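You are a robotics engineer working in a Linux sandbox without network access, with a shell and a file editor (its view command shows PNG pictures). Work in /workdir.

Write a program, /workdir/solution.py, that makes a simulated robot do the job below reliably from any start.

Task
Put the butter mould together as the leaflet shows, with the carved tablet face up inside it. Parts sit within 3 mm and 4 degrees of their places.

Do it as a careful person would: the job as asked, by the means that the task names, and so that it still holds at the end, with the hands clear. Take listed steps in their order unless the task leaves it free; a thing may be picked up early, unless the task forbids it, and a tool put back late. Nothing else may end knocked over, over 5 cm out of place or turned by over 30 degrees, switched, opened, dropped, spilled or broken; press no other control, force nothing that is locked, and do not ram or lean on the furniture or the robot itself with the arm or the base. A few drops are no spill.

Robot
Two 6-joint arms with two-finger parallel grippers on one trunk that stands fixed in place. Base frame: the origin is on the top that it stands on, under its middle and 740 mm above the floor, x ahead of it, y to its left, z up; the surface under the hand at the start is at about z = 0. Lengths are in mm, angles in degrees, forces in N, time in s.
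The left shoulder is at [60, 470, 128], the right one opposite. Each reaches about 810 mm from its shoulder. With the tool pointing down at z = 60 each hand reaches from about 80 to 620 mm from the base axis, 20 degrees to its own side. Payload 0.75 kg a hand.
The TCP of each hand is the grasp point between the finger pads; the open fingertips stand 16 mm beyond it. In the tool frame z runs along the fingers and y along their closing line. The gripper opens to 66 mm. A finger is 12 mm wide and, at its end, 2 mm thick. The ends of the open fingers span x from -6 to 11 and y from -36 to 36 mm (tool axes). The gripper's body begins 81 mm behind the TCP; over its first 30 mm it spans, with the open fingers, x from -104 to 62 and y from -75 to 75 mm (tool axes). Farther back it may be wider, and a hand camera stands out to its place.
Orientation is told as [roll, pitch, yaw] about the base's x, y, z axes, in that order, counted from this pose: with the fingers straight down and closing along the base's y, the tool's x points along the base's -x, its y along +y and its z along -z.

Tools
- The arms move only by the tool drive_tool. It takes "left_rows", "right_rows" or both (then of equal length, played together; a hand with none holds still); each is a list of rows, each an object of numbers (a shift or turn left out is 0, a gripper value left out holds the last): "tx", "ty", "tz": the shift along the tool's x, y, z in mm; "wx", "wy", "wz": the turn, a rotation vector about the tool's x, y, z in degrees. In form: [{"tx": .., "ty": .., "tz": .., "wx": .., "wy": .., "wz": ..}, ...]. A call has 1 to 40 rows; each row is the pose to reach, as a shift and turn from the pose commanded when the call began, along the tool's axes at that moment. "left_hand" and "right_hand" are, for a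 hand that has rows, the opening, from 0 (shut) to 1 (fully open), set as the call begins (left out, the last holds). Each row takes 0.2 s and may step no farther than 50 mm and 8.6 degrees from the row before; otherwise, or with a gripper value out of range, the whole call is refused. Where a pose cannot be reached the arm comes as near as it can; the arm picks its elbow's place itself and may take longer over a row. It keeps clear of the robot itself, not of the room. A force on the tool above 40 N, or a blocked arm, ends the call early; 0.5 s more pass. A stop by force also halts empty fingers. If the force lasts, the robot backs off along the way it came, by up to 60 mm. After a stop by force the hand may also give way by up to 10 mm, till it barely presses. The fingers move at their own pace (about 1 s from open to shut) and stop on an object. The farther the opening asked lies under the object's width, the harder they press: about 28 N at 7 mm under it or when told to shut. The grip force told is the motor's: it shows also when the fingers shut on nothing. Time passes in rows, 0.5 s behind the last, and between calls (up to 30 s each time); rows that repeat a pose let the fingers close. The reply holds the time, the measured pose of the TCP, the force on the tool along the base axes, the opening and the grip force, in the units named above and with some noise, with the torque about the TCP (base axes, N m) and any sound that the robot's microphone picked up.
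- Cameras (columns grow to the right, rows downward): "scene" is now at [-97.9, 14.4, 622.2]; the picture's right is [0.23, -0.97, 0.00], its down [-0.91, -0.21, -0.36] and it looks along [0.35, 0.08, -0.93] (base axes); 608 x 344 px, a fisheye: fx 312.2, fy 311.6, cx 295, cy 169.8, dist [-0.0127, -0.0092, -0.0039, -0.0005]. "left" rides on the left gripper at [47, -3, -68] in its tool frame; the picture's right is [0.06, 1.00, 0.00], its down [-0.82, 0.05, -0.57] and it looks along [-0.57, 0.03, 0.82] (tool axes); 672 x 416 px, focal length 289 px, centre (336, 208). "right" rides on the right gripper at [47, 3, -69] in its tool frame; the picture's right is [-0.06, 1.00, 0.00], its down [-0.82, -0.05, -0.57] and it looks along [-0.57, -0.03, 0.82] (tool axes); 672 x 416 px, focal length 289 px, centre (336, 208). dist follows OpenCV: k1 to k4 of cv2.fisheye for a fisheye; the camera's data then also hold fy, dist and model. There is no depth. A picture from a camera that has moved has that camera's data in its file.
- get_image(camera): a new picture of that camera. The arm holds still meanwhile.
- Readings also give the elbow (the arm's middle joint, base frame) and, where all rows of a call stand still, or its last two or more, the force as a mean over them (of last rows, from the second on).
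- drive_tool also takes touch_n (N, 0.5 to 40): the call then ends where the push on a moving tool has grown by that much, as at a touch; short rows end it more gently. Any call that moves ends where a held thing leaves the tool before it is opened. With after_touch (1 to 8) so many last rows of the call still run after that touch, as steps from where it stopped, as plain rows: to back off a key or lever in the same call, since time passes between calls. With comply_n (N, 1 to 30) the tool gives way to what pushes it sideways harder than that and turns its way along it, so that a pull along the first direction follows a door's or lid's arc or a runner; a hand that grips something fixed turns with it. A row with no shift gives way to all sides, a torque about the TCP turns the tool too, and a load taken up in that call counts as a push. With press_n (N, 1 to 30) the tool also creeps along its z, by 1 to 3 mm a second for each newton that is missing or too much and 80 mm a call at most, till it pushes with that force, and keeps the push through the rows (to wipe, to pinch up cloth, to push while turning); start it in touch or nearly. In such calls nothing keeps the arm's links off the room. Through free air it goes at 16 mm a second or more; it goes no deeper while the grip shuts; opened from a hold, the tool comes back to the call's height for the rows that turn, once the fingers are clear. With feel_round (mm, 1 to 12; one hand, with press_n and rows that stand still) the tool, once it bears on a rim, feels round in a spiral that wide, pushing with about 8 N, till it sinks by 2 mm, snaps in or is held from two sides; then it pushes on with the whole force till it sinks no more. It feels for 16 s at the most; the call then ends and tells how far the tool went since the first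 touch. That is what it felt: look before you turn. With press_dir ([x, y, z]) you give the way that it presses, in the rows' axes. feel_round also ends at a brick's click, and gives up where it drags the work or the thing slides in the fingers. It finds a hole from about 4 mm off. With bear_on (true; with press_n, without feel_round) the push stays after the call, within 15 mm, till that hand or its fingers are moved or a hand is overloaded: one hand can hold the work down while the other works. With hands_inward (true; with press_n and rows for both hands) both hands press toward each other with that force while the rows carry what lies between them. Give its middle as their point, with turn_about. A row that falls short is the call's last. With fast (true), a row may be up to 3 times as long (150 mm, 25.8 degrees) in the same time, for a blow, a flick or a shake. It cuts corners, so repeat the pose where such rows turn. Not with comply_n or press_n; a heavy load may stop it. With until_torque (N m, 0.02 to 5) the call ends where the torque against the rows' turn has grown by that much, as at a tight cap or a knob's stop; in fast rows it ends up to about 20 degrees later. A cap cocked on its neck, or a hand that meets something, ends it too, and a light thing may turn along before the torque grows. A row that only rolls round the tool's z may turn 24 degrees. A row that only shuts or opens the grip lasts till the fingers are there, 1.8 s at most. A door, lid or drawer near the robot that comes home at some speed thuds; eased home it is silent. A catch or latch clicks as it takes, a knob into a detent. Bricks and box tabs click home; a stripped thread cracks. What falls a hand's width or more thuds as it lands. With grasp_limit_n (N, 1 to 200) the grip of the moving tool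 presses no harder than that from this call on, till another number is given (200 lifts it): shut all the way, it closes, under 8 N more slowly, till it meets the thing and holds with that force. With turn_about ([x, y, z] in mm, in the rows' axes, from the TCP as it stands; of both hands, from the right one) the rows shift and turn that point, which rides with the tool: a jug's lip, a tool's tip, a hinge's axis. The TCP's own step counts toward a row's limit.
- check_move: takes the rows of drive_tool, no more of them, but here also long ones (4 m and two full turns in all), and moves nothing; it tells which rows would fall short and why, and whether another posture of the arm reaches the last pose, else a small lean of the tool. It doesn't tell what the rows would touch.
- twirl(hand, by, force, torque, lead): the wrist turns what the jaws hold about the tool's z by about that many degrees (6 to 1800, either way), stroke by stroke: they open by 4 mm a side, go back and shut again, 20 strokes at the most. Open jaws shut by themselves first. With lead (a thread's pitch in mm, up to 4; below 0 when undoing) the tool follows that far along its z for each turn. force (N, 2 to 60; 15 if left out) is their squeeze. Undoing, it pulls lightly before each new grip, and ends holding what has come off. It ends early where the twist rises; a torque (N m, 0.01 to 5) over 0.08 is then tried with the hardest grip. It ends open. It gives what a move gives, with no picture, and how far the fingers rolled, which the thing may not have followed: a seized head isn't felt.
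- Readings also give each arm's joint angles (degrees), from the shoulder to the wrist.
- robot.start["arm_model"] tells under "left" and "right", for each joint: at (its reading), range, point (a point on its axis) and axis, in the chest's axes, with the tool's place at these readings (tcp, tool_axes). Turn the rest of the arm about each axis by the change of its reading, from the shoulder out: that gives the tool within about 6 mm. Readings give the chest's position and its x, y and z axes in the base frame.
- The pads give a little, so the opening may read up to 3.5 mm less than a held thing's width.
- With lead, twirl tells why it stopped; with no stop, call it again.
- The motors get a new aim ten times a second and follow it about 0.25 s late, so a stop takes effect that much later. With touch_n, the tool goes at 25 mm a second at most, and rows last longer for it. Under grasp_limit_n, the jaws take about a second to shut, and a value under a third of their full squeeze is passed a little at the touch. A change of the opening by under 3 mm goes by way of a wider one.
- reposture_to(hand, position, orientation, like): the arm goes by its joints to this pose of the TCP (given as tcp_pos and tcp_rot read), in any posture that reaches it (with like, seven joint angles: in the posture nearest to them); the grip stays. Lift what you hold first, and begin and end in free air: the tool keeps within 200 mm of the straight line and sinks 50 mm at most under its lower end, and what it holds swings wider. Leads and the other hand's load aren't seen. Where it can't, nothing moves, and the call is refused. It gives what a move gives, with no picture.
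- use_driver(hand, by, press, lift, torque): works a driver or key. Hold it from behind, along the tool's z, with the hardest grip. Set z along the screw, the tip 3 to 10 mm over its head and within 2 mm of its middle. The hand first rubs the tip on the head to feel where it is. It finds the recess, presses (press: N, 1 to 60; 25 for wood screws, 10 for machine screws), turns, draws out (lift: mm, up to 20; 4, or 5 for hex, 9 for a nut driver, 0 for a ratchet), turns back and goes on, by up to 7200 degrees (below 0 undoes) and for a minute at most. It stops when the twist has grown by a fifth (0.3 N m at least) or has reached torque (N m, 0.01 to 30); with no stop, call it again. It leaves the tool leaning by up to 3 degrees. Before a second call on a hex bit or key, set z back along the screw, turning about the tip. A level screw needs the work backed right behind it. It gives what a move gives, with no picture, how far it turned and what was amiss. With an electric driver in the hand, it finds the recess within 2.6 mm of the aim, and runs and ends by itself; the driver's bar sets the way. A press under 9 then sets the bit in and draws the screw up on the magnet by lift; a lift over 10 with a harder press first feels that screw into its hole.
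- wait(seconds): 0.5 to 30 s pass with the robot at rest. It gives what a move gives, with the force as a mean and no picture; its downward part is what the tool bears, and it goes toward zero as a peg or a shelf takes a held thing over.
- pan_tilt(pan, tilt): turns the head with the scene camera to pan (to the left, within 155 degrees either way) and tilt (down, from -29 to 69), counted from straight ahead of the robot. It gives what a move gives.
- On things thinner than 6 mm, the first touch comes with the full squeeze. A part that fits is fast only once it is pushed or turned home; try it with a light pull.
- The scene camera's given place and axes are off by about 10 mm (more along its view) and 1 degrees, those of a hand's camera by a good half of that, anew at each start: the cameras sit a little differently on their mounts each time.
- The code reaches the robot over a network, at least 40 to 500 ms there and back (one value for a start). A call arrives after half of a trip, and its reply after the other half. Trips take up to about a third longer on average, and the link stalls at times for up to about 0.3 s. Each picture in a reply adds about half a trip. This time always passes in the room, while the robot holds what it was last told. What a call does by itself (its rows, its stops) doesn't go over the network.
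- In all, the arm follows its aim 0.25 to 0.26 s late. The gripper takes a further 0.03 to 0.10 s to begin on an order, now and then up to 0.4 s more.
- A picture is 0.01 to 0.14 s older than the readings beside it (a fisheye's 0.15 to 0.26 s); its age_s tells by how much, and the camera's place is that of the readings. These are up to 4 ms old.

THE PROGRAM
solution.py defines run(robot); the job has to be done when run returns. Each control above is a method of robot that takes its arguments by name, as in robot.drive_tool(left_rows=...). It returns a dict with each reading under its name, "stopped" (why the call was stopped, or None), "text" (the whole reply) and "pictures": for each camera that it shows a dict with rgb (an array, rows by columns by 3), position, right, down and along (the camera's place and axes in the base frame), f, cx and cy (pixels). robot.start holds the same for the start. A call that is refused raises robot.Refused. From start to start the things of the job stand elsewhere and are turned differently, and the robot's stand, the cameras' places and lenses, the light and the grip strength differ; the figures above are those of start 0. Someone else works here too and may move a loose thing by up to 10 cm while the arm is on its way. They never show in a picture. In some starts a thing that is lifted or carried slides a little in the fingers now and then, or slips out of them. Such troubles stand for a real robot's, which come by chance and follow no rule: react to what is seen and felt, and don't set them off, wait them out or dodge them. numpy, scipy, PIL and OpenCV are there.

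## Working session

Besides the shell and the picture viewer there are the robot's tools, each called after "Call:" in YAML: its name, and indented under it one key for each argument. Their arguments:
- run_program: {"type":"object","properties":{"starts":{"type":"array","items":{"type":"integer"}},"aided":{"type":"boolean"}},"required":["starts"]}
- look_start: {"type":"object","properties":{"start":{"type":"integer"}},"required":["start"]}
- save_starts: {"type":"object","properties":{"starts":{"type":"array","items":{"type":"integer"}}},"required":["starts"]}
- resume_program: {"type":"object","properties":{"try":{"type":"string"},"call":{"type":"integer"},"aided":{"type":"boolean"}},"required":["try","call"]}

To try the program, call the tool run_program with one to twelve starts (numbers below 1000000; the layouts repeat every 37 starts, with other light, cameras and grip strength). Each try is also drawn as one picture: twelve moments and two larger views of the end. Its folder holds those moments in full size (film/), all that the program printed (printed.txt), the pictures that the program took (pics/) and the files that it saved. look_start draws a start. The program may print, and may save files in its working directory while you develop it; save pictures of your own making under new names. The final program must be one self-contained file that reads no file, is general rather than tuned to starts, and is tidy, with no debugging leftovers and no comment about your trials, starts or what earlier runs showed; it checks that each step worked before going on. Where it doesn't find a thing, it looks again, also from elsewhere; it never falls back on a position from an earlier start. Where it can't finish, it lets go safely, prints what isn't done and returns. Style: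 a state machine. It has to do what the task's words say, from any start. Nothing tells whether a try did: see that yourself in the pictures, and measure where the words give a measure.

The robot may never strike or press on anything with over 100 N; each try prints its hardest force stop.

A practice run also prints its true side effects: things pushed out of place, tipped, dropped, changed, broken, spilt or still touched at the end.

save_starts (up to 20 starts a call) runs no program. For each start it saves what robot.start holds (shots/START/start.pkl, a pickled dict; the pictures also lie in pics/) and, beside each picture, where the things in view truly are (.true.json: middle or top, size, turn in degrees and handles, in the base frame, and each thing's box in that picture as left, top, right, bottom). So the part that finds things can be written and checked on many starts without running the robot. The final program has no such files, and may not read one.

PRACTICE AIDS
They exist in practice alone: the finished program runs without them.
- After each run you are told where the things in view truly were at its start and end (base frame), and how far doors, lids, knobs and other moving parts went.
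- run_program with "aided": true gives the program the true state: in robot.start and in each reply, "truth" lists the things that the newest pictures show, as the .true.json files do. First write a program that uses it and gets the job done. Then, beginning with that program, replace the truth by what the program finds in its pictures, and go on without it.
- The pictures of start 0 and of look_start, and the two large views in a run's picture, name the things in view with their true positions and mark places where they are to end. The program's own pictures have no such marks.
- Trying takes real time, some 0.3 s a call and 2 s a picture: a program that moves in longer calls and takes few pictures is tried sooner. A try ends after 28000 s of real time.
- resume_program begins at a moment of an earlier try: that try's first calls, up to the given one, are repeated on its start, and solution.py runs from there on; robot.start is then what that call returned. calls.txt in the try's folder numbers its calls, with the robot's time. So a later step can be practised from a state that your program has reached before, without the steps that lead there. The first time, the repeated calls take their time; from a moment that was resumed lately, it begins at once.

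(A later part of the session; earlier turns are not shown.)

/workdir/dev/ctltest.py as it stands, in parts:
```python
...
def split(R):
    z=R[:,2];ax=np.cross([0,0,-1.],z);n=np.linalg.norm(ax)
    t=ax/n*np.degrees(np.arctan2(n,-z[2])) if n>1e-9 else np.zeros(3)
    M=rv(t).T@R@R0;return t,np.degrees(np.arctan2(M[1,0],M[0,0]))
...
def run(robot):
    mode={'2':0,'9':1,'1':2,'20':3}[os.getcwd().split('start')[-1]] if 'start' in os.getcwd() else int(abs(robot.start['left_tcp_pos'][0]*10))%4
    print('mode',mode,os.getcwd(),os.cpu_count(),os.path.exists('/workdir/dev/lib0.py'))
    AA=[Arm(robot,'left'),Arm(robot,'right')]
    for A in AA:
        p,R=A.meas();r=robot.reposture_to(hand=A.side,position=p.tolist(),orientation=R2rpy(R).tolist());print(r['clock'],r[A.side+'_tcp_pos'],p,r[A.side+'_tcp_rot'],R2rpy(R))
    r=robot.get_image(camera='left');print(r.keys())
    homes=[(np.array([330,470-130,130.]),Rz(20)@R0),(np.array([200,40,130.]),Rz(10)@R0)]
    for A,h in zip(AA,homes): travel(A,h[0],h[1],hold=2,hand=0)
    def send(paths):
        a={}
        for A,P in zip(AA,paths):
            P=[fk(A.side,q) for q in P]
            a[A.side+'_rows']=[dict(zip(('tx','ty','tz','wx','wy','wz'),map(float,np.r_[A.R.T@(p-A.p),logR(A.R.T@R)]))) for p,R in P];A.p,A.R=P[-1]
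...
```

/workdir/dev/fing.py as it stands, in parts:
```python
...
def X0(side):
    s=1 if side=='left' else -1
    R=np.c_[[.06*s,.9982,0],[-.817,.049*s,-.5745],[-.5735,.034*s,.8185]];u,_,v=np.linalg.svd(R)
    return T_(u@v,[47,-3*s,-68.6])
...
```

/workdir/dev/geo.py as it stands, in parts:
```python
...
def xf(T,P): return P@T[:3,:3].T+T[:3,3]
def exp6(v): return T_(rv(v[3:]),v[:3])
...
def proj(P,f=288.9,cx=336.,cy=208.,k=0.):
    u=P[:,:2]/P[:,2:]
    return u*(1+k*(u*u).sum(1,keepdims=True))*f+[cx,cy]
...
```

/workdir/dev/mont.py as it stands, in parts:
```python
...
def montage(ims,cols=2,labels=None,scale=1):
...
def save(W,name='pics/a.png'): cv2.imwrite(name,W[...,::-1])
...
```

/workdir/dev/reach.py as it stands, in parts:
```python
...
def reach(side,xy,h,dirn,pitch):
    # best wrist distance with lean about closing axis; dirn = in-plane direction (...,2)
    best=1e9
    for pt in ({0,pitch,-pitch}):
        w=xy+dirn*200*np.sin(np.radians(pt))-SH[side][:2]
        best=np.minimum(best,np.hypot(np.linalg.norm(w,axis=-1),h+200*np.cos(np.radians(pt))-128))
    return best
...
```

View /workdir/pics/a.png

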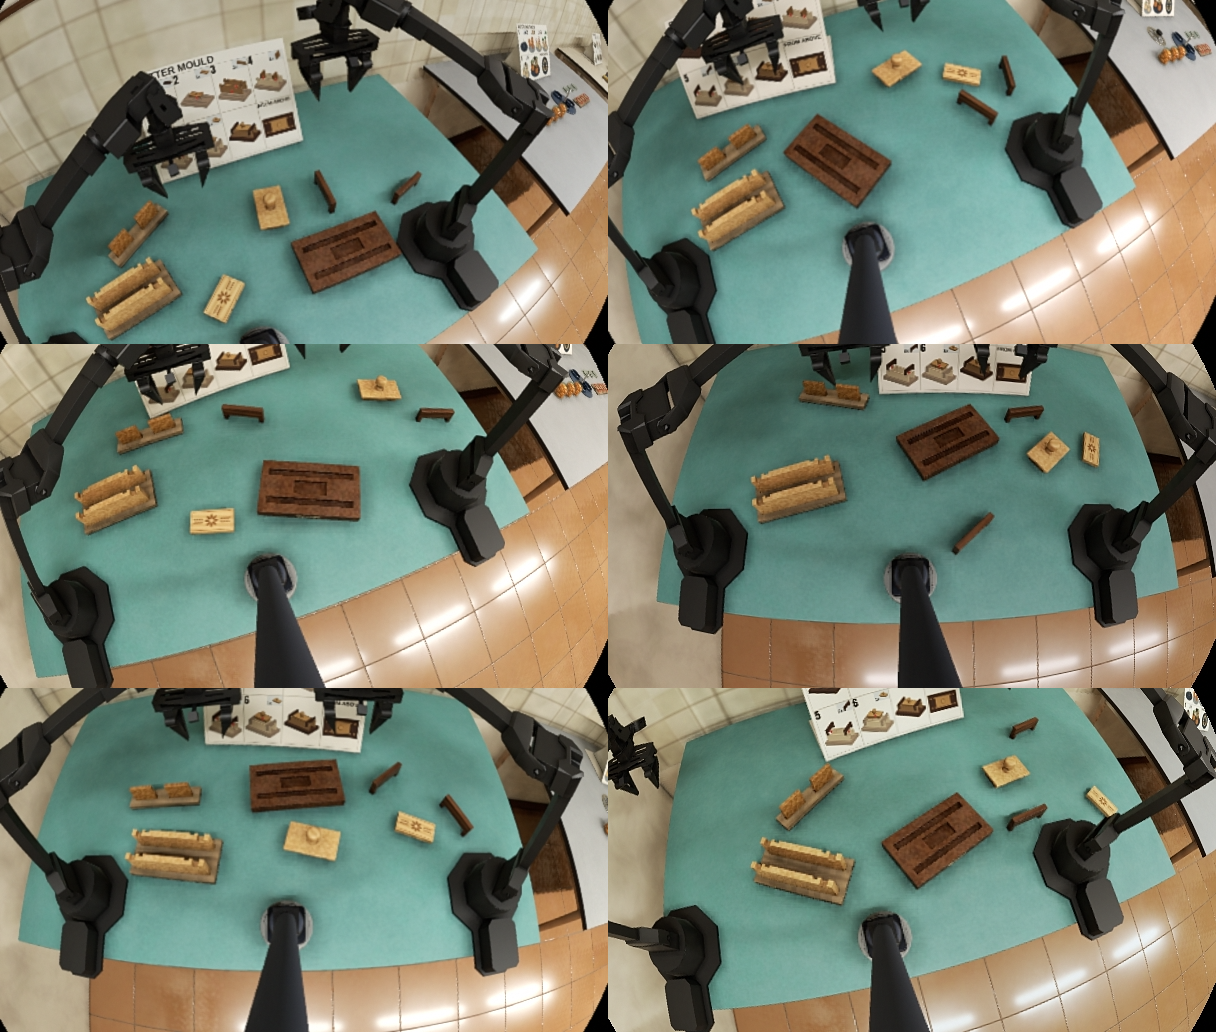

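```bash
mkdir -p /workdir/dev/src; cd /workdir/dev/src; cat > 1_geometry.py <<'E'
"""Put the butter mould together as its leaflet shows.

The head camera finds the parts. The hand cameras then fit edge models of the parts, and one
Kalman filter keeps the poses of all things together with the errors of arms and cameras.
A state machine takes the parts in the leaflet's order and checks each step in a picture.
Lengths are in mm, angles in degrees, poses are 4 x 4 matrices.
"""
import itertools
from collections import namedtuple
from enum import Enum, auto

import cv2
import numpy as np

inv = np.linalg.inv
norm = np.linalg.norm


# ---------------------------------------------------------------- poses

def motion(x=0., y=0., z=0., rx=0., ry=0., rz=0.):
    """The pose with this shift and this rotation vector."""
    pose = np.eye(4)
    pose[:3, :3] = cv2.Rodrigues(np.radians([float(rx), ry, rz]))[0]
    pose[:3, 3] = x, y, z
    return pose


def six(pose):
    """Shift and rotation vector of a pose."""
    return np.r_[pose[:3, 3], np.degrees(cv2.Rodrigues(pose[:3, :3].copy())[0].ravel())]


def apply(pose, points):
    return np.asarray(points, float) @ pose[:3, :3].T + pose[:3, 3]


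def adjoint(pose):
    """Maps a small motion in the frame of a pose to the same motion in its parent's frame."""
    turn, place = pose[:3, :3], pose[:3, 3]
    out = np.zeros((6, 6))
    out[:3, :3] = out[3:, 3:] = turn
    out[:3, 3:] = np.radians(np.cross(place, turn.T).T)
    return out


def wrap(angle):
    return (angle + 180) % 360 - 180


def heading(vector):
    return np.degrees(np.arctan2(vector[1], vector[0]))


def raised(pose, height):
    return motion(z=height) @ pose


def ramp(value, low, high):
    return np.clip((value - low) / (high - low), 0, 1)


DOWN = np.diag([-1., 1., -1., 1.])
HALF_TURN = np.diag([-1., -1., 1., 1.])


# ---------------------------------------------------------------- shapes

def block(length, width, bottom, top, x=0., y=0.):
    return [[x - length / 2, y - width / 2, bottom], [x + length / 2, y + width / 2, top]]


class Shape:
    """Blocks with cuts, as solid boxes and as points along the outward edges.

    Covers are boxes that hide and obstruct things but show no straight edge themselves.
    """

    def __init__(self, blocks, cuts=(), covers=(), dark=False):
        self.dark = dark
        self.blocks = np.array(blocks, float)
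        self.hulls = np.array(list(blocks) + list(covers), float)
        self.bounds = np.array([self.hulls[:, 0].min(0), self.hulls[:, 1].max(0)])
        boxes = np.array(list(blocks) + list(cuts), float)
        grid = [np.unique(boxes[:, :, axis]) for axis in range(3)]
        cells = np.stack(np.meshgrid(*[(g[1:] + g[:-1]) / 2 for g in grid], indexing='ij'), -1)
        inside = ((cells[..., None, :] > boxes[:, 0]) & (cells[..., None, :] < boxes[:, 1])).all(-1)
        filled = inside[..., :len(blocks)].any(-1) & ~inside[..., len(blocks):].any(-1)
        self.boxes = np.array(self._merge(filled, grid) + list(covers), float)
        self.points, self.directions = self._edges(filled, grid)
        self.rank = np.arange(len(self.points)) * 0.618034 % 1

    @staticmethod
    def _merge(filled, grid):
        left, boxes = filled.copy(), []
        for first in np.argwhere(filled):
            if not left[tuple(first)]:
                continue
            last = first + 1
            for axis, step in enumerate(np.eye(3, dtype=int)):
                while last[axis] < filled.shape[axis] and filled[tuple(map(slice, first, last + step))].all():
                    last = last + step
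            left[tuple(map(slice, first, last))] = False
            boxes.append([[g[i] for g, i in zip(grid, corner)] for corner in (first, last)])
        return boxes

    @staticmethod
    def _edges(filled, grid):
        points, directions = [], []
        for a, b, c in ((0, 1, 2), (1, 0, 2), (2, 0, 1)):
            cell = np.moveaxis(np.pad(filled, 1), (a, b, c), (0, 1, 2))[1:-1].astype(int)
            around = cell[:, :-1, :-1] + cell[:, 1:, :-1] + cell[:, :-1, 1:] + cell[:, 1:, 1:]
            for j, k, i in np.argwhere(np.moveaxis(around, 0, 2) == 1):
                low, high = grid[a][i:i + 2]
                count = max(1, round(high - low))
                row = np.zeros((count, 3))
                row[:, a] = low + (np.arange(count) + .5) * (high - low) / count
                row[:, b], row[:, c] = grid[b][j], grid[c][k]
                points.append(row)
                directions.append(np.tile(np.eye(3)[a], (count, 1)))
        return np.concatenate(points), np.concatenate(directions)

    def first_hit(self, origin, targets):
        """For rays from the origin: the first hit as a share of the way to each target."""
        way = targets - origin
        scale = 1 / np.where(abs(way) < 1e-9, 1e-9, way)

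        def entry(boxes, rays):
            a, b = (boxes[:, 0] + .05 - origin) * rays[:, None], (boxes[:, 1] - .05 - origin) * rays[:, None]
            near, far = np.minimum(a, b).max(-1), np.maximum(a, b).min(-1)
            return np.where((near < far) & (far > 0), near, np.inf).min(1)

        hits = entry(self.bounds[None], scale)
        close = np.isfinite(hits)
        hits[close] = entry(self.boxes, scale[close])
        return hits


BOTH = (-1, 1)
SLOT_Y, SLOT_FLOOR, BASE_TOP = 33, 19.5, 27
GROOVE_X, NOTCH_X, NOTCH_DEPTH, SIDE_HEIGHT = 54, 74, 12, 64
LEG_HEIGHT, FOOT_HEIGHT, PLUG_HEIGHT = 19, 7, 16
SHAPES = {
    'base': Shape([block(216, 124, 0, BASE_TOP)],
                  [block(187, 17, SLOT_FLOOR, BASE_TOP, y=s * SLOT_Y) for s in BOTH]
                  + [block(67, 33, SLOT_FLOOR, BASE_TOP)], dark=True),
    'tablet': Shape([block(96, 50, FOOT_HEIGHT, 18)], covers=[block(64, 30, 0, FOOT_HEIGHT)]),
    'side': Shape([block(184, 14, 0, SIDE_HEIGHT)],
                  [block(15, 14, SIDE_HEIGHT - NOTCH_DEPTH, SIDE_HEIGHT, x=s * NOTCH_X) for s in BOTH]
                  + [block(11, 5, 0, SIDE_HEIGHT, x=s * GROOVE_X, y=4.5) for s in BOTH]),
    'end': Shape([block(60.5, 10, 0, 56)]),
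    'clamp': Shape([block(105, 14, 0, 46)], [block(83.5, 14, 0, LEG_HEIGHT)], dark=True),
    'rammer': Shape([block(112, 68, PLUG_HEIGHT, 24)],
                    covers=[block(94, 48, 0, PLUG_HEIGHT), block(28, 28, 24, 64)]),
    'side holder': Shape([block(210, 100, 0, 16)], [block(187, 17, 6, 16, y=s * 28) for s in BOTH]),
    'end holder': Shape([block(190, 46, 0, 16)], [block(63, 13, 6, 16, x=s * 48) for s in BOTH]),
}
RACKS = {'side holder': ('side', [motion(y=s * 28, z=6) for s in BOTH]),
         'end holder': ('end', [motion(x=s * 48, z=6) for s in BOTH])}


def placed_boxes(pose, boxes):
    """Centres, axes and half sizes of boxes that ride on a pose."""
    boxes = np.asarray(boxes, float)
    return apply(pose, boxes.mean(1)), np.tile(pose[:3, :3], (len(boxes), 1, 1)), (boxes[:, 1] - boxes[:, 0]) / 2


def join_boxes(sets):
    return tuple(np.concatenate(column) for column in zip(*sets))


def gaps(poses, boxes, obstacles):
    """For each pose, a lower bound on the distance between the boxes on it and the obstacles."""
    poses, boxes = np.asarray(poses), np.asarray(boxes, float)
    centres, axes, halves = obstacles
    turn, half = poses[:, :3, :3], (boxes[:, 1] - boxes[:, 0]) / 2
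    between = (boxes.mean(1) @ turn.transpose(0, 2, 1) + poses[:, None, :3, 3])[:, :, None] - centres
    spread = abs(np.einsum('pia,oib->poab', turn, axes))
    own = abs(np.einsum('pnoi,pia->pnoa', between, turn)) - half[:, None] \
        - np.einsum('poab,ob->poa', spread, halves)[:, None]
    other = abs(np.einsum('pnoi,oib->pnob', between, axes)) - halves - np.einsum('poab,na->pnob', spread, half)
    return np.maximum(own.max(-1), other.max(-1)).min((1, 2))


# ---------------------------------------------------------------- kinematics

UPPER_ARM, FOREARM, HAND = np.array([59.55, 0, 300]), 300., 199.75
LINKS = ((np.zeros(3), 2), (np.zeros(3), 1), (UPPER_ARM, 1), (np.array([0, 0, FOREARM]), 2),
         (np.zeros(3), 1), (np.zeros(3), 2))
JOINT_RANGE = np.array([[-150, -85, 28, -95, -95, -168], [150, 88, 155, 95, 122, 168]])


def forward(joints):
    """The tool's pose from the shoulder, and its motion for a degree of each joint."""
    pose, twists = np.eye(4), np.zeros((6, 6))
    for i, (offset, axis) in enumerate(LINKS):
        pose = pose @ motion(*offset, *np.eye(3)[axis] * joints[i])
        (x, y, z), (a, b, c) = pose[:3, 3] * np.pi / 180, pose[:3, axis]
        twists[:, i] = y * c - z * b, z * a - x * c, x * b - y * a, a, b, c
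    return pose @ motion(z=HAND), twists


def inverse(pose):
    """The joint angles, elbow up, for a tool pose from the shoulder; stretched if out of reach."""
    wrist = pose[:3, 3] - HAND * pose[:3, 2]
    upper = norm(UPPER_ARM)
    bend = np.arccos(np.clip((wrist @ wrist - upper ** 2 - FOREARM ** 2) / (2 * upper * FOREARM), -1, 1))
    lean = np.arctan2(norm(wrist[:2]), wrist[2]) - np.arctan2(FOREARM * np.sin(bend), upper + FOREARM * np.cos(bend))
    crank = np.arctan2(UPPER_ARM[0], UPPER_ARM[2])
    rest = (motion(rz=heading(wrist)) @ motion(ry=np.degrees(lean + bend)))[:3, :3].T @ pose[:3, :3]
    return np.degrees([np.arctan2(wrist[1], wrist[0]), lean - crank, bend + crank,
                       np.arctan2(rest[1, 2], rest[0, 2]), np.arccos(np.clip(rest[2, 2], -1, 1)),
                       np.arctan2(rest[2, 1], -rest[2, 0])])
E
cat > 2_belief.py <<'E'


# ---------------------------------------------------------------- what is believed

ON_TABLE = (1, 1, .2, .1, .1, 1)


class Belief:
    """The joint covariance of all small errors; the nodes hold the estimates themselves."""

    def __init__(self):
        self.cov = np.zeros((0, 0))
        self.nodes = []

    def add(self, node, sigma):
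        size = len(self.cov)
        self.cov = np.pad(self.cov, (0, len(sigma)))
        self.nodes.append(node)
        index = slice(size, size + len(sigma))
        self.cov[index, index] = np.diag(np.square(sigma))
        return index

    def nudge(self, change):
        for node in self.nodes:
            node.nudge(change[node.index])

    def snapshot(self):
        return [node.value for node in self.nodes]

    def restore(self, values):
        for node, value in zip(self.nodes, values):
            node.value = value


class Offsets:
    """Unknown numbers, such as the errors of an arm's joint readings."""

    def __init__(self, belief, sigma):
        self.value = np.zeros(len(sigma))
        self.index = belief.add(self, sigma)

    def nudge(self, change):
        self.value = self.value + change


class Frame:
    """An uncertain pose that rides on its parent frame, or on the table if it has none."""

    def __init__(self, belief, parent, value, sigma):
        self.belief, self.parent, self.value = belief, parent, value
        self.index = belief.add(self, sigma)

    def pose(self):
        return self.value if self.parent is None else self.parent.pose() @ self.value

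    def twists(self):
        """How the frame moves with each error of the belief."""
        out = np.zeros((6, len(self.belief.cov))) if self.parent is None else self.parent.twists()
        out[:, self.index] += adjoint(self.pose())
        return out

    def nudge(self, change):
        self.value = self.value @ motion(*change)

    def loosen(self, sigma, pivot=np.eye(4)):
        """Add doubt, given along and about the axes of a pivot in the frame."""
        spread = adjoint(pivot) * sigma
        self.belief.cov[self.index, self.index] += spread @ spread.T

    def fade(self, keep, sigma):
        """Forget all but a share of what is known about a passing error."""
        self.belief.cov[self.index] *= keep
        self.belief.cov[:, self.index] *= keep
        self.value = motion(*six(self.value) * keep)
        self.loosen(np.multiply(sigma, np.sqrt(1 - keep ** 2)))

    def attach(self, parent, value, sigma, pivot=np.eye(4)):
        self.belief.cov[self.index] = self.belief.cov[:, self.index] = 0
        self.parent, self.value = parent, value
        self.loosen(sigma, pivot)

    def rides_on(self, other):
        return self is other or isinstance(self.parent, Frame) and self.parent.rides_on(other)


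class Body(Frame):
    """A thing on the table."""

    def __init__(self, belief, kind, parent, value, sigma):
        super().__init__(belief, parent, value, sigma)
        self.kind, self.shape = kind, SHAPES[kind]


class Linkage:
    """An arm from shoulder to tool, at its joint readings plus their unknown errors."""

    def __init__(self, belief, shoulder):
        self.root = Frame(belief, None, shoulder, (4, 4, 4, .4, .4, .4))
        self.errors = Offsets(belief, (2, 2.5, 2.5, 3, 3, 3))
        self.joints = np.zeros(6)

    def pose(self):
        return self.root.pose() @ forward(self.joints + self.errors.value)[0]

    def twists(self):
        out = self.root.twists()
        out[:, self.errors.index] += adjoint(self.root.pose()) @ forward(self.joints + self.errors.value)[1]
        return out


class Camera(Frame):
    """A pinhole or fisheye camera with an uncertain mount and focal length."""

    def __init__(self, belief, parent, value, sigma, picture):
        super().__init__(belief, parent, value, sigma)
        self.zoom = Offsets(belief, (1.,))
        self.focal = np.array([picture['f'], picture.get('fy', picture['f'])])
        self.centre = np.array([picture['cx'], picture['cy']])
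        self.fisheye = picture['dist'] if picture.get('model') == 'fisheye' else None

    def pixels(self, points):
        """Pixels of points in the camera's own frame."""
        if self.fisheye is None:
            plane = points[..., :2] / np.maximum(points[..., 2:], 1)
        else:
            radius = norm(points[..., :2], axis=-1, keepdims=True) + 1e-9
            angle = np.arctan2(radius, points[..., 2:])
            plane = points[..., :2] / radius * angle * np.polyval(np.r_[self.fisheye[::-1], 1], angle ** 2)
        return plane * self.focal * (1 + self.zoom.value / 100) + self.centre

    def project(self, points):
        return self.pixels(apply(inv(self.pose()), points))


def camera_pose(picture):
    pose = np.eye(4)
    u, _, v = np.linalg.svd(np.c_[picture['right'], picture['down'], picture['along']])
    pose[:3, :3], pose[:3, 3] = u @ v, picture['position']
    return pose


# ---------------------------------------------------------------- fitting edges in a picture

INNER, OUTLINE, FINGER = range(3)
Samples = namedtuple('Samples', 'owner pixel normal slope kind')
Sight = namedtuple('Sight', 'count share')


def sample(image, pixels):
    return cv2.remap(image, (pixels - .5).astype(np.float32), None, cv2.INTER_LINEAR,
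                     borderMode=cv2.BORDER_REPLICATE)


class Picture:
    """Gradients and colour cues of a camera picture; the mask marks what the fingers hide."""

    def __init__(self, rgb, mask=None):
        self.rgb = cv2.GaussianBlur(rgb.astype(np.float32), (0, 0), .7)
        self.mask = np.zeros(rgb.shape[:2], bool) if mask is None else mask
        self.dx, self.dy = cv2.Sobel(self.rgb, -1, 1, 0, scale=1 / 8), cv2.Sobel(self.rgb, -1, 0, 1, scale=1 / 8)
        red, green, _ = cv2.split(self.rgb)
        self.light = self.rgb.mean(2)
        self.warmth = (red - green) / (red + green + 10)

    def shows(self, pixels):
        height, width = self.mask.shape
        u, v = np.moveaxis(pixels, -1, 0)
        inside = (u > 2) & (u < width - 2) & (v > 2) & (v < height - 2)
        return inside & ~self.mask[np.clip(v, 0, height - 1).astype(int), np.clip(u, 0, width - 1).astype(int)]

    def edges(self, samples, reach, keep=8):
        """Offsets and strengths of the likeliest edges along each sample's normal."""
        step = .5 if reach < 10 else 1.
        side = int(2 / step)
        along = np.arange(-np.ceil(reach / step) - side, np.ceil(reach / step) + side + 1) * step
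        normal = samples.normal[:, None].astype(np.float32)
        tangent = normal[..., ::-1] * np.float32([-1, 1])
        line = samples.pixel[:, None] + along[:, None] * normal
        dx, dy = (sum(sample(d, line + o * tangent) for o in (-1.3, 0, 1.3)) / 3 for d in (self.dx, self.dy))
        across = norm(dx * normal[..., :1] + dy * normal[..., 1:], axis=-1)
        astray = norm(dx * tangent[..., :1] + dy * tangent[..., 1:], axis=-1)[:, side:-side]
        light, warmth = sample(self.light, line), sample(self.warmth, line)
        before, here, after = (across[:, side + o:across.shape[1] - side + o] for o in (-1, 0, 1))
        strength = ramp((here - .7 * astray) / np.sqrt(light[:, side:-side] + 6), .2, 1.6)
        inner, outer = np.s_[:, :-2 * side], np.s_[:, 2 * side:]
        cue = np.choose(samples.kind[:, None], [
            ramp(np.minimum(warmth[inner], warmth[outer]), -.1, .02),
            ramp(warmth[inner] - warmth[outer], -.02, .15),
            ramp(light[inner], 75, 45) * (light[outer] > light[inner])])
        strength *= (.08 + .92 * cue) * ((here > before) & (here >= after)) * self.shows(line[:, side:-side])
        offset = along[side:-side] + step / 2 * np.clip((before - after) / np.minimum(before - 2 * here + after, -1e-6), -1, 1)
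        best = np.argsort(-strength, axis=1)[:, :keep]
        return np.take_along_axis(offset, best, 1), np.take_along_axis(strength, best, 1)


def first_hits(bodies, origin, targets):
    hits = np.full(len(targets), np.inf)
    for body in bodies:
        back = inv(body.pose())
        hits = np.minimum(hits, body.shape.first_hit(apply(back, origin), apply(back, targets)))
    return hits


def edge_samples(camera, owner, points, directions, kind):
    """Pixels and normals of edge points, and how far a motion of their owner shifts them."""
    pixel = camera.project(points)
    shifts = np.stack([(camera.project(points + .01 * axis) - pixel) / .01 for axis in np.eye(3)], -1)
    tangent = np.einsum('nij,nj->ni', shifts, directions)
    normal = tangent[:, ::-1] * [1, -1] / (norm(tangent, axis=1, keepdims=True) + 1e-9)
    pull = np.einsum('ni,nij->nj', normal, shifts)
    zoom = ((pixel - camera.centre) * normal).sum(1) / 100
    slope = np.c_[pull, np.radians(np.cross(points, pull)), zoom]
    return Samples(owner, pixel, normal, slope, np.full(len(points), kind))


def body_samples(camera, picture, bodies, wanted, spacing):
    """The edge points of the wanted bodies that the picture should show."""
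    eye, found = camera.pose(), []
    for owner, body in enumerate(wanted):
        pose, shape = body.pose(), body.shape
        local = apply(inv(eye) @ pose, shape.points)
        pixel = camera.pixels(local)
        pace = norm(camera.pixels(apply(inv(eye) @ pose, shape.points + shape.directions)) - pixel, axis=1)
        keep = (local[:, 2] > 20) & picture.shows(pixel) & (shape.rank * spacing < pace)
        keep &= pace > .25 * camera.focal[0] / norm(local, axis=1)
        found.append((np.full(keep.sum(), owner), apply(pose, shape.points[keep]), shape.directions[keep] @ pose[:3, :3].T))
    owner, points, directions = map(np.concatenate, zip(*found))
    seen = first_hits(bodies, eye[:3, 3], points) > 1 - .5 / norm(points - eye[:3, 3], axis=1)
    points = points[seen]
    samples = edge_samples(camera, owner[seen], points, directions[seen], INNER)
    aside = 2.5 * samples.slope[:, :3] / (samples.slope[:, :3] ** 2).sum(1, keepdims=True)
    ahead, behind = (np.isinf(first_hits(bodies, eye[:3, 3], points + s * aside)) for s in (1, -1))
    sign = np.where(behind & ~ahead, -1, 1)[:, None]
    return samples._replace(normal=samples.normal * sign, slope=samples.slope * sign, kind=np.where(ahead | behind, OUTLINE, INNER))


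def agreement(misses, strength, width):
    return strength * np.exp(-.5 * (misses / width) ** 2)


def best_alignment(gain, start, offset, strength, wide, random):
    """The whitened errors that put the model's edges on the picture's, and each sample's weight.

    With wide doubt, many guesses are scored and the best of them are refined side by side.
    """
    guesses, widths = start[None], (1.6, 1.2, .9, .7, .7)
    if wide > 1.5:
        blur = max(1.5, wide / 5)
        guesses = np.r_[guesses, random.normal(0, 1.25, (3000, len(start)))]
        few = random.permutation(len(gain))[:350]
        span = int(abs(offset).max()) + 8
        table = np.log(.15 + agreement(offset[few, None] - np.arange(-span, span + 1)[:, None],
                                       strength[few, None], blur).max(-1))
        cells = np.clip(np.rint((guesses - start) @ gain[few].T) + span, 0, 2 * span).astype(int)
        score = table[np.arange(len(few)), cells].sum(1)
        guesses = guesses[np.r_[0, np.argsort(-score)[:10]]]
        widths = np.geomspace(blur * 1.5, .8, 9)
    offset = offset + (gain @ start)[:, None]
    for width in widths:
        votes = agreement(offset - (guesses @ gain.T)[..., None], strength, width)
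        weights = votes / (votes.sum(-1, keepdims=True) + .3) * .3 / width ** 2
        information = (gain.T * weights.sum(-1)[:, None]) @ gain + np.eye(len(start))
        guesses = np.linalg.solve(information, ((weights * offset).sum(-1) @ gain)[..., None])[..., 0]
    votes = agreement(offset - (guesses @ gain.T)[..., None], strength, widths[-1]).max(-1)
    best = np.argmax(.3 * np.log(.15 + votes).sum(1) - .5 * (guesses ** 2).sum(1))
    return guesses[best], weights[best].sum(-1), votes[best]


def fit(camera, picture, frames, collect, random):
    """Move the estimates until the frames' edges lie on the picture's.

    Returns how well each frame was seen, and the covariance that would follow from the picture.
    """
    belief = camera.belief
    change, wide = np.zeros(len(belief.cov)), None
    for turn in range(6):
        samples = collect()
        if len(samples.owner) < 12:
            return {frame: Sight(0, 0.) for frame in frames}, belief.cov
        links = np.zeros((6 * len(frames) + 1, len(change)))
        links[-1, camera.zoom.index] = 1
        slack = np.eye(len(links)) * 1e-6
        slopes = np.zeros((len(samples.owner), len(links)))
        slopes[:, -1] = samples.slope[:, 6]
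        for i, frame in enumerate(frames):
            part, own, pose = slice(6 * i, 6 * i + 6), samples.owner == i, frame.pose()
            links[part] = adjoint(inv(pose)) @ (frame.twists() - camera.twists())
            slopes[own, part] = samples.slope[own, :6] @ adjoint(pose)
            slack[part, part] = np.diag(np.square((.12, .12, .12, .08, .08, .08)))
        prior = links @ belief.cov @ links.T + slack
        root = np.linalg.cholesky(prior)
        gain = slopes @ root
        wide = np.percentile(norm(gain, axis=1), 80) if wide is None else wide / 4
        offset, strength = picture.edges(samples, np.clip(3.2 * wide + 1, 3, 90))
        start = np.linalg.solve(root, links @ change)
        if turn:
            start = solution
        solution, weights, votes = best_alignment(gain, start, offset - (gain @ (start - np.linalg.solve(root, links @ change)))[:, None], strength, wide, random)
        carry = belief.cov @ links.T @ inv(root).T
        step = carry @ solution - change
        belief.nudge(step)
        change += step
        if turn and wide < 1.5 and np.percentile(abs(slopes @ links @ step), 90) < .4:
            break
    learnt = np.eye(len(links)) - inv((gain.T * weights) @ gain + np.eye(len(links)))
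    sights = {frame: Sight(int((samples.owner == i).sum()), float((votes[samples.owner == i] > .12).sum() / max(1, (samples.owner == i).sum())))
              for i, frame in enumerate(frames)}
    return sights, belief.cov - carry @ learnt @ carry.T
E
cd /workdir; python3 - <<'E'
exec(open('/workdir/dev/fing.py').read().split('data=[]')[0])
p,C,cams=pickle.load(open('dev/fing.pkl','rb'))
xa,za,xb,zb,xc,yc,yd,xe,ye=p
for k,sd in ((0,'left'),(1,'right'),(2,'left'),(3,'right')):
    T=inv(X0(sd)@exp6(C[k,:6]))
    D=np.array([xa,yd+7,za]);E=np.array([xe,ye+7,-30])
    print(k,[ (round(t,2),proj(xf(T,((D+(E-D)*t)*[1,-1,1])[None]))[0].round()) for t in (.9,1,1.1,1.2)])
L=pickle.load(open('runs/006_start2/log.pkl','rb'));M=pickle.load(open('runs/006_start9/log.pkl','rb'))
save(montage([L[2]['pic']['rgb'],L[6]['pic']['rgb'],M[2]['pic']['rgb'],M[6]['pic']['rgb']]))
E
```

```text
0 [(0.9, array([205., 202.])), (1, array([183., 211.])), (1.1, array([157., 222.])), (1.2, array([126., 235.]))]
1 [(0.9, array([213., 217.])), (1, array([193., 228.])), (1.1, array([169., 241.])), (1.2, array([142., 256.]))]
2 [(0.9, array([201., 214.])), (1, array([177., 226.])), (1.1, array([147., 240.])), (1.2, array([110., 257.]))]
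3 [(0.9, array([219., 220.])), (1, array([199., 232.])), (1.1, array([177., 245.])), (1.2, array([150., 261.]))]
```

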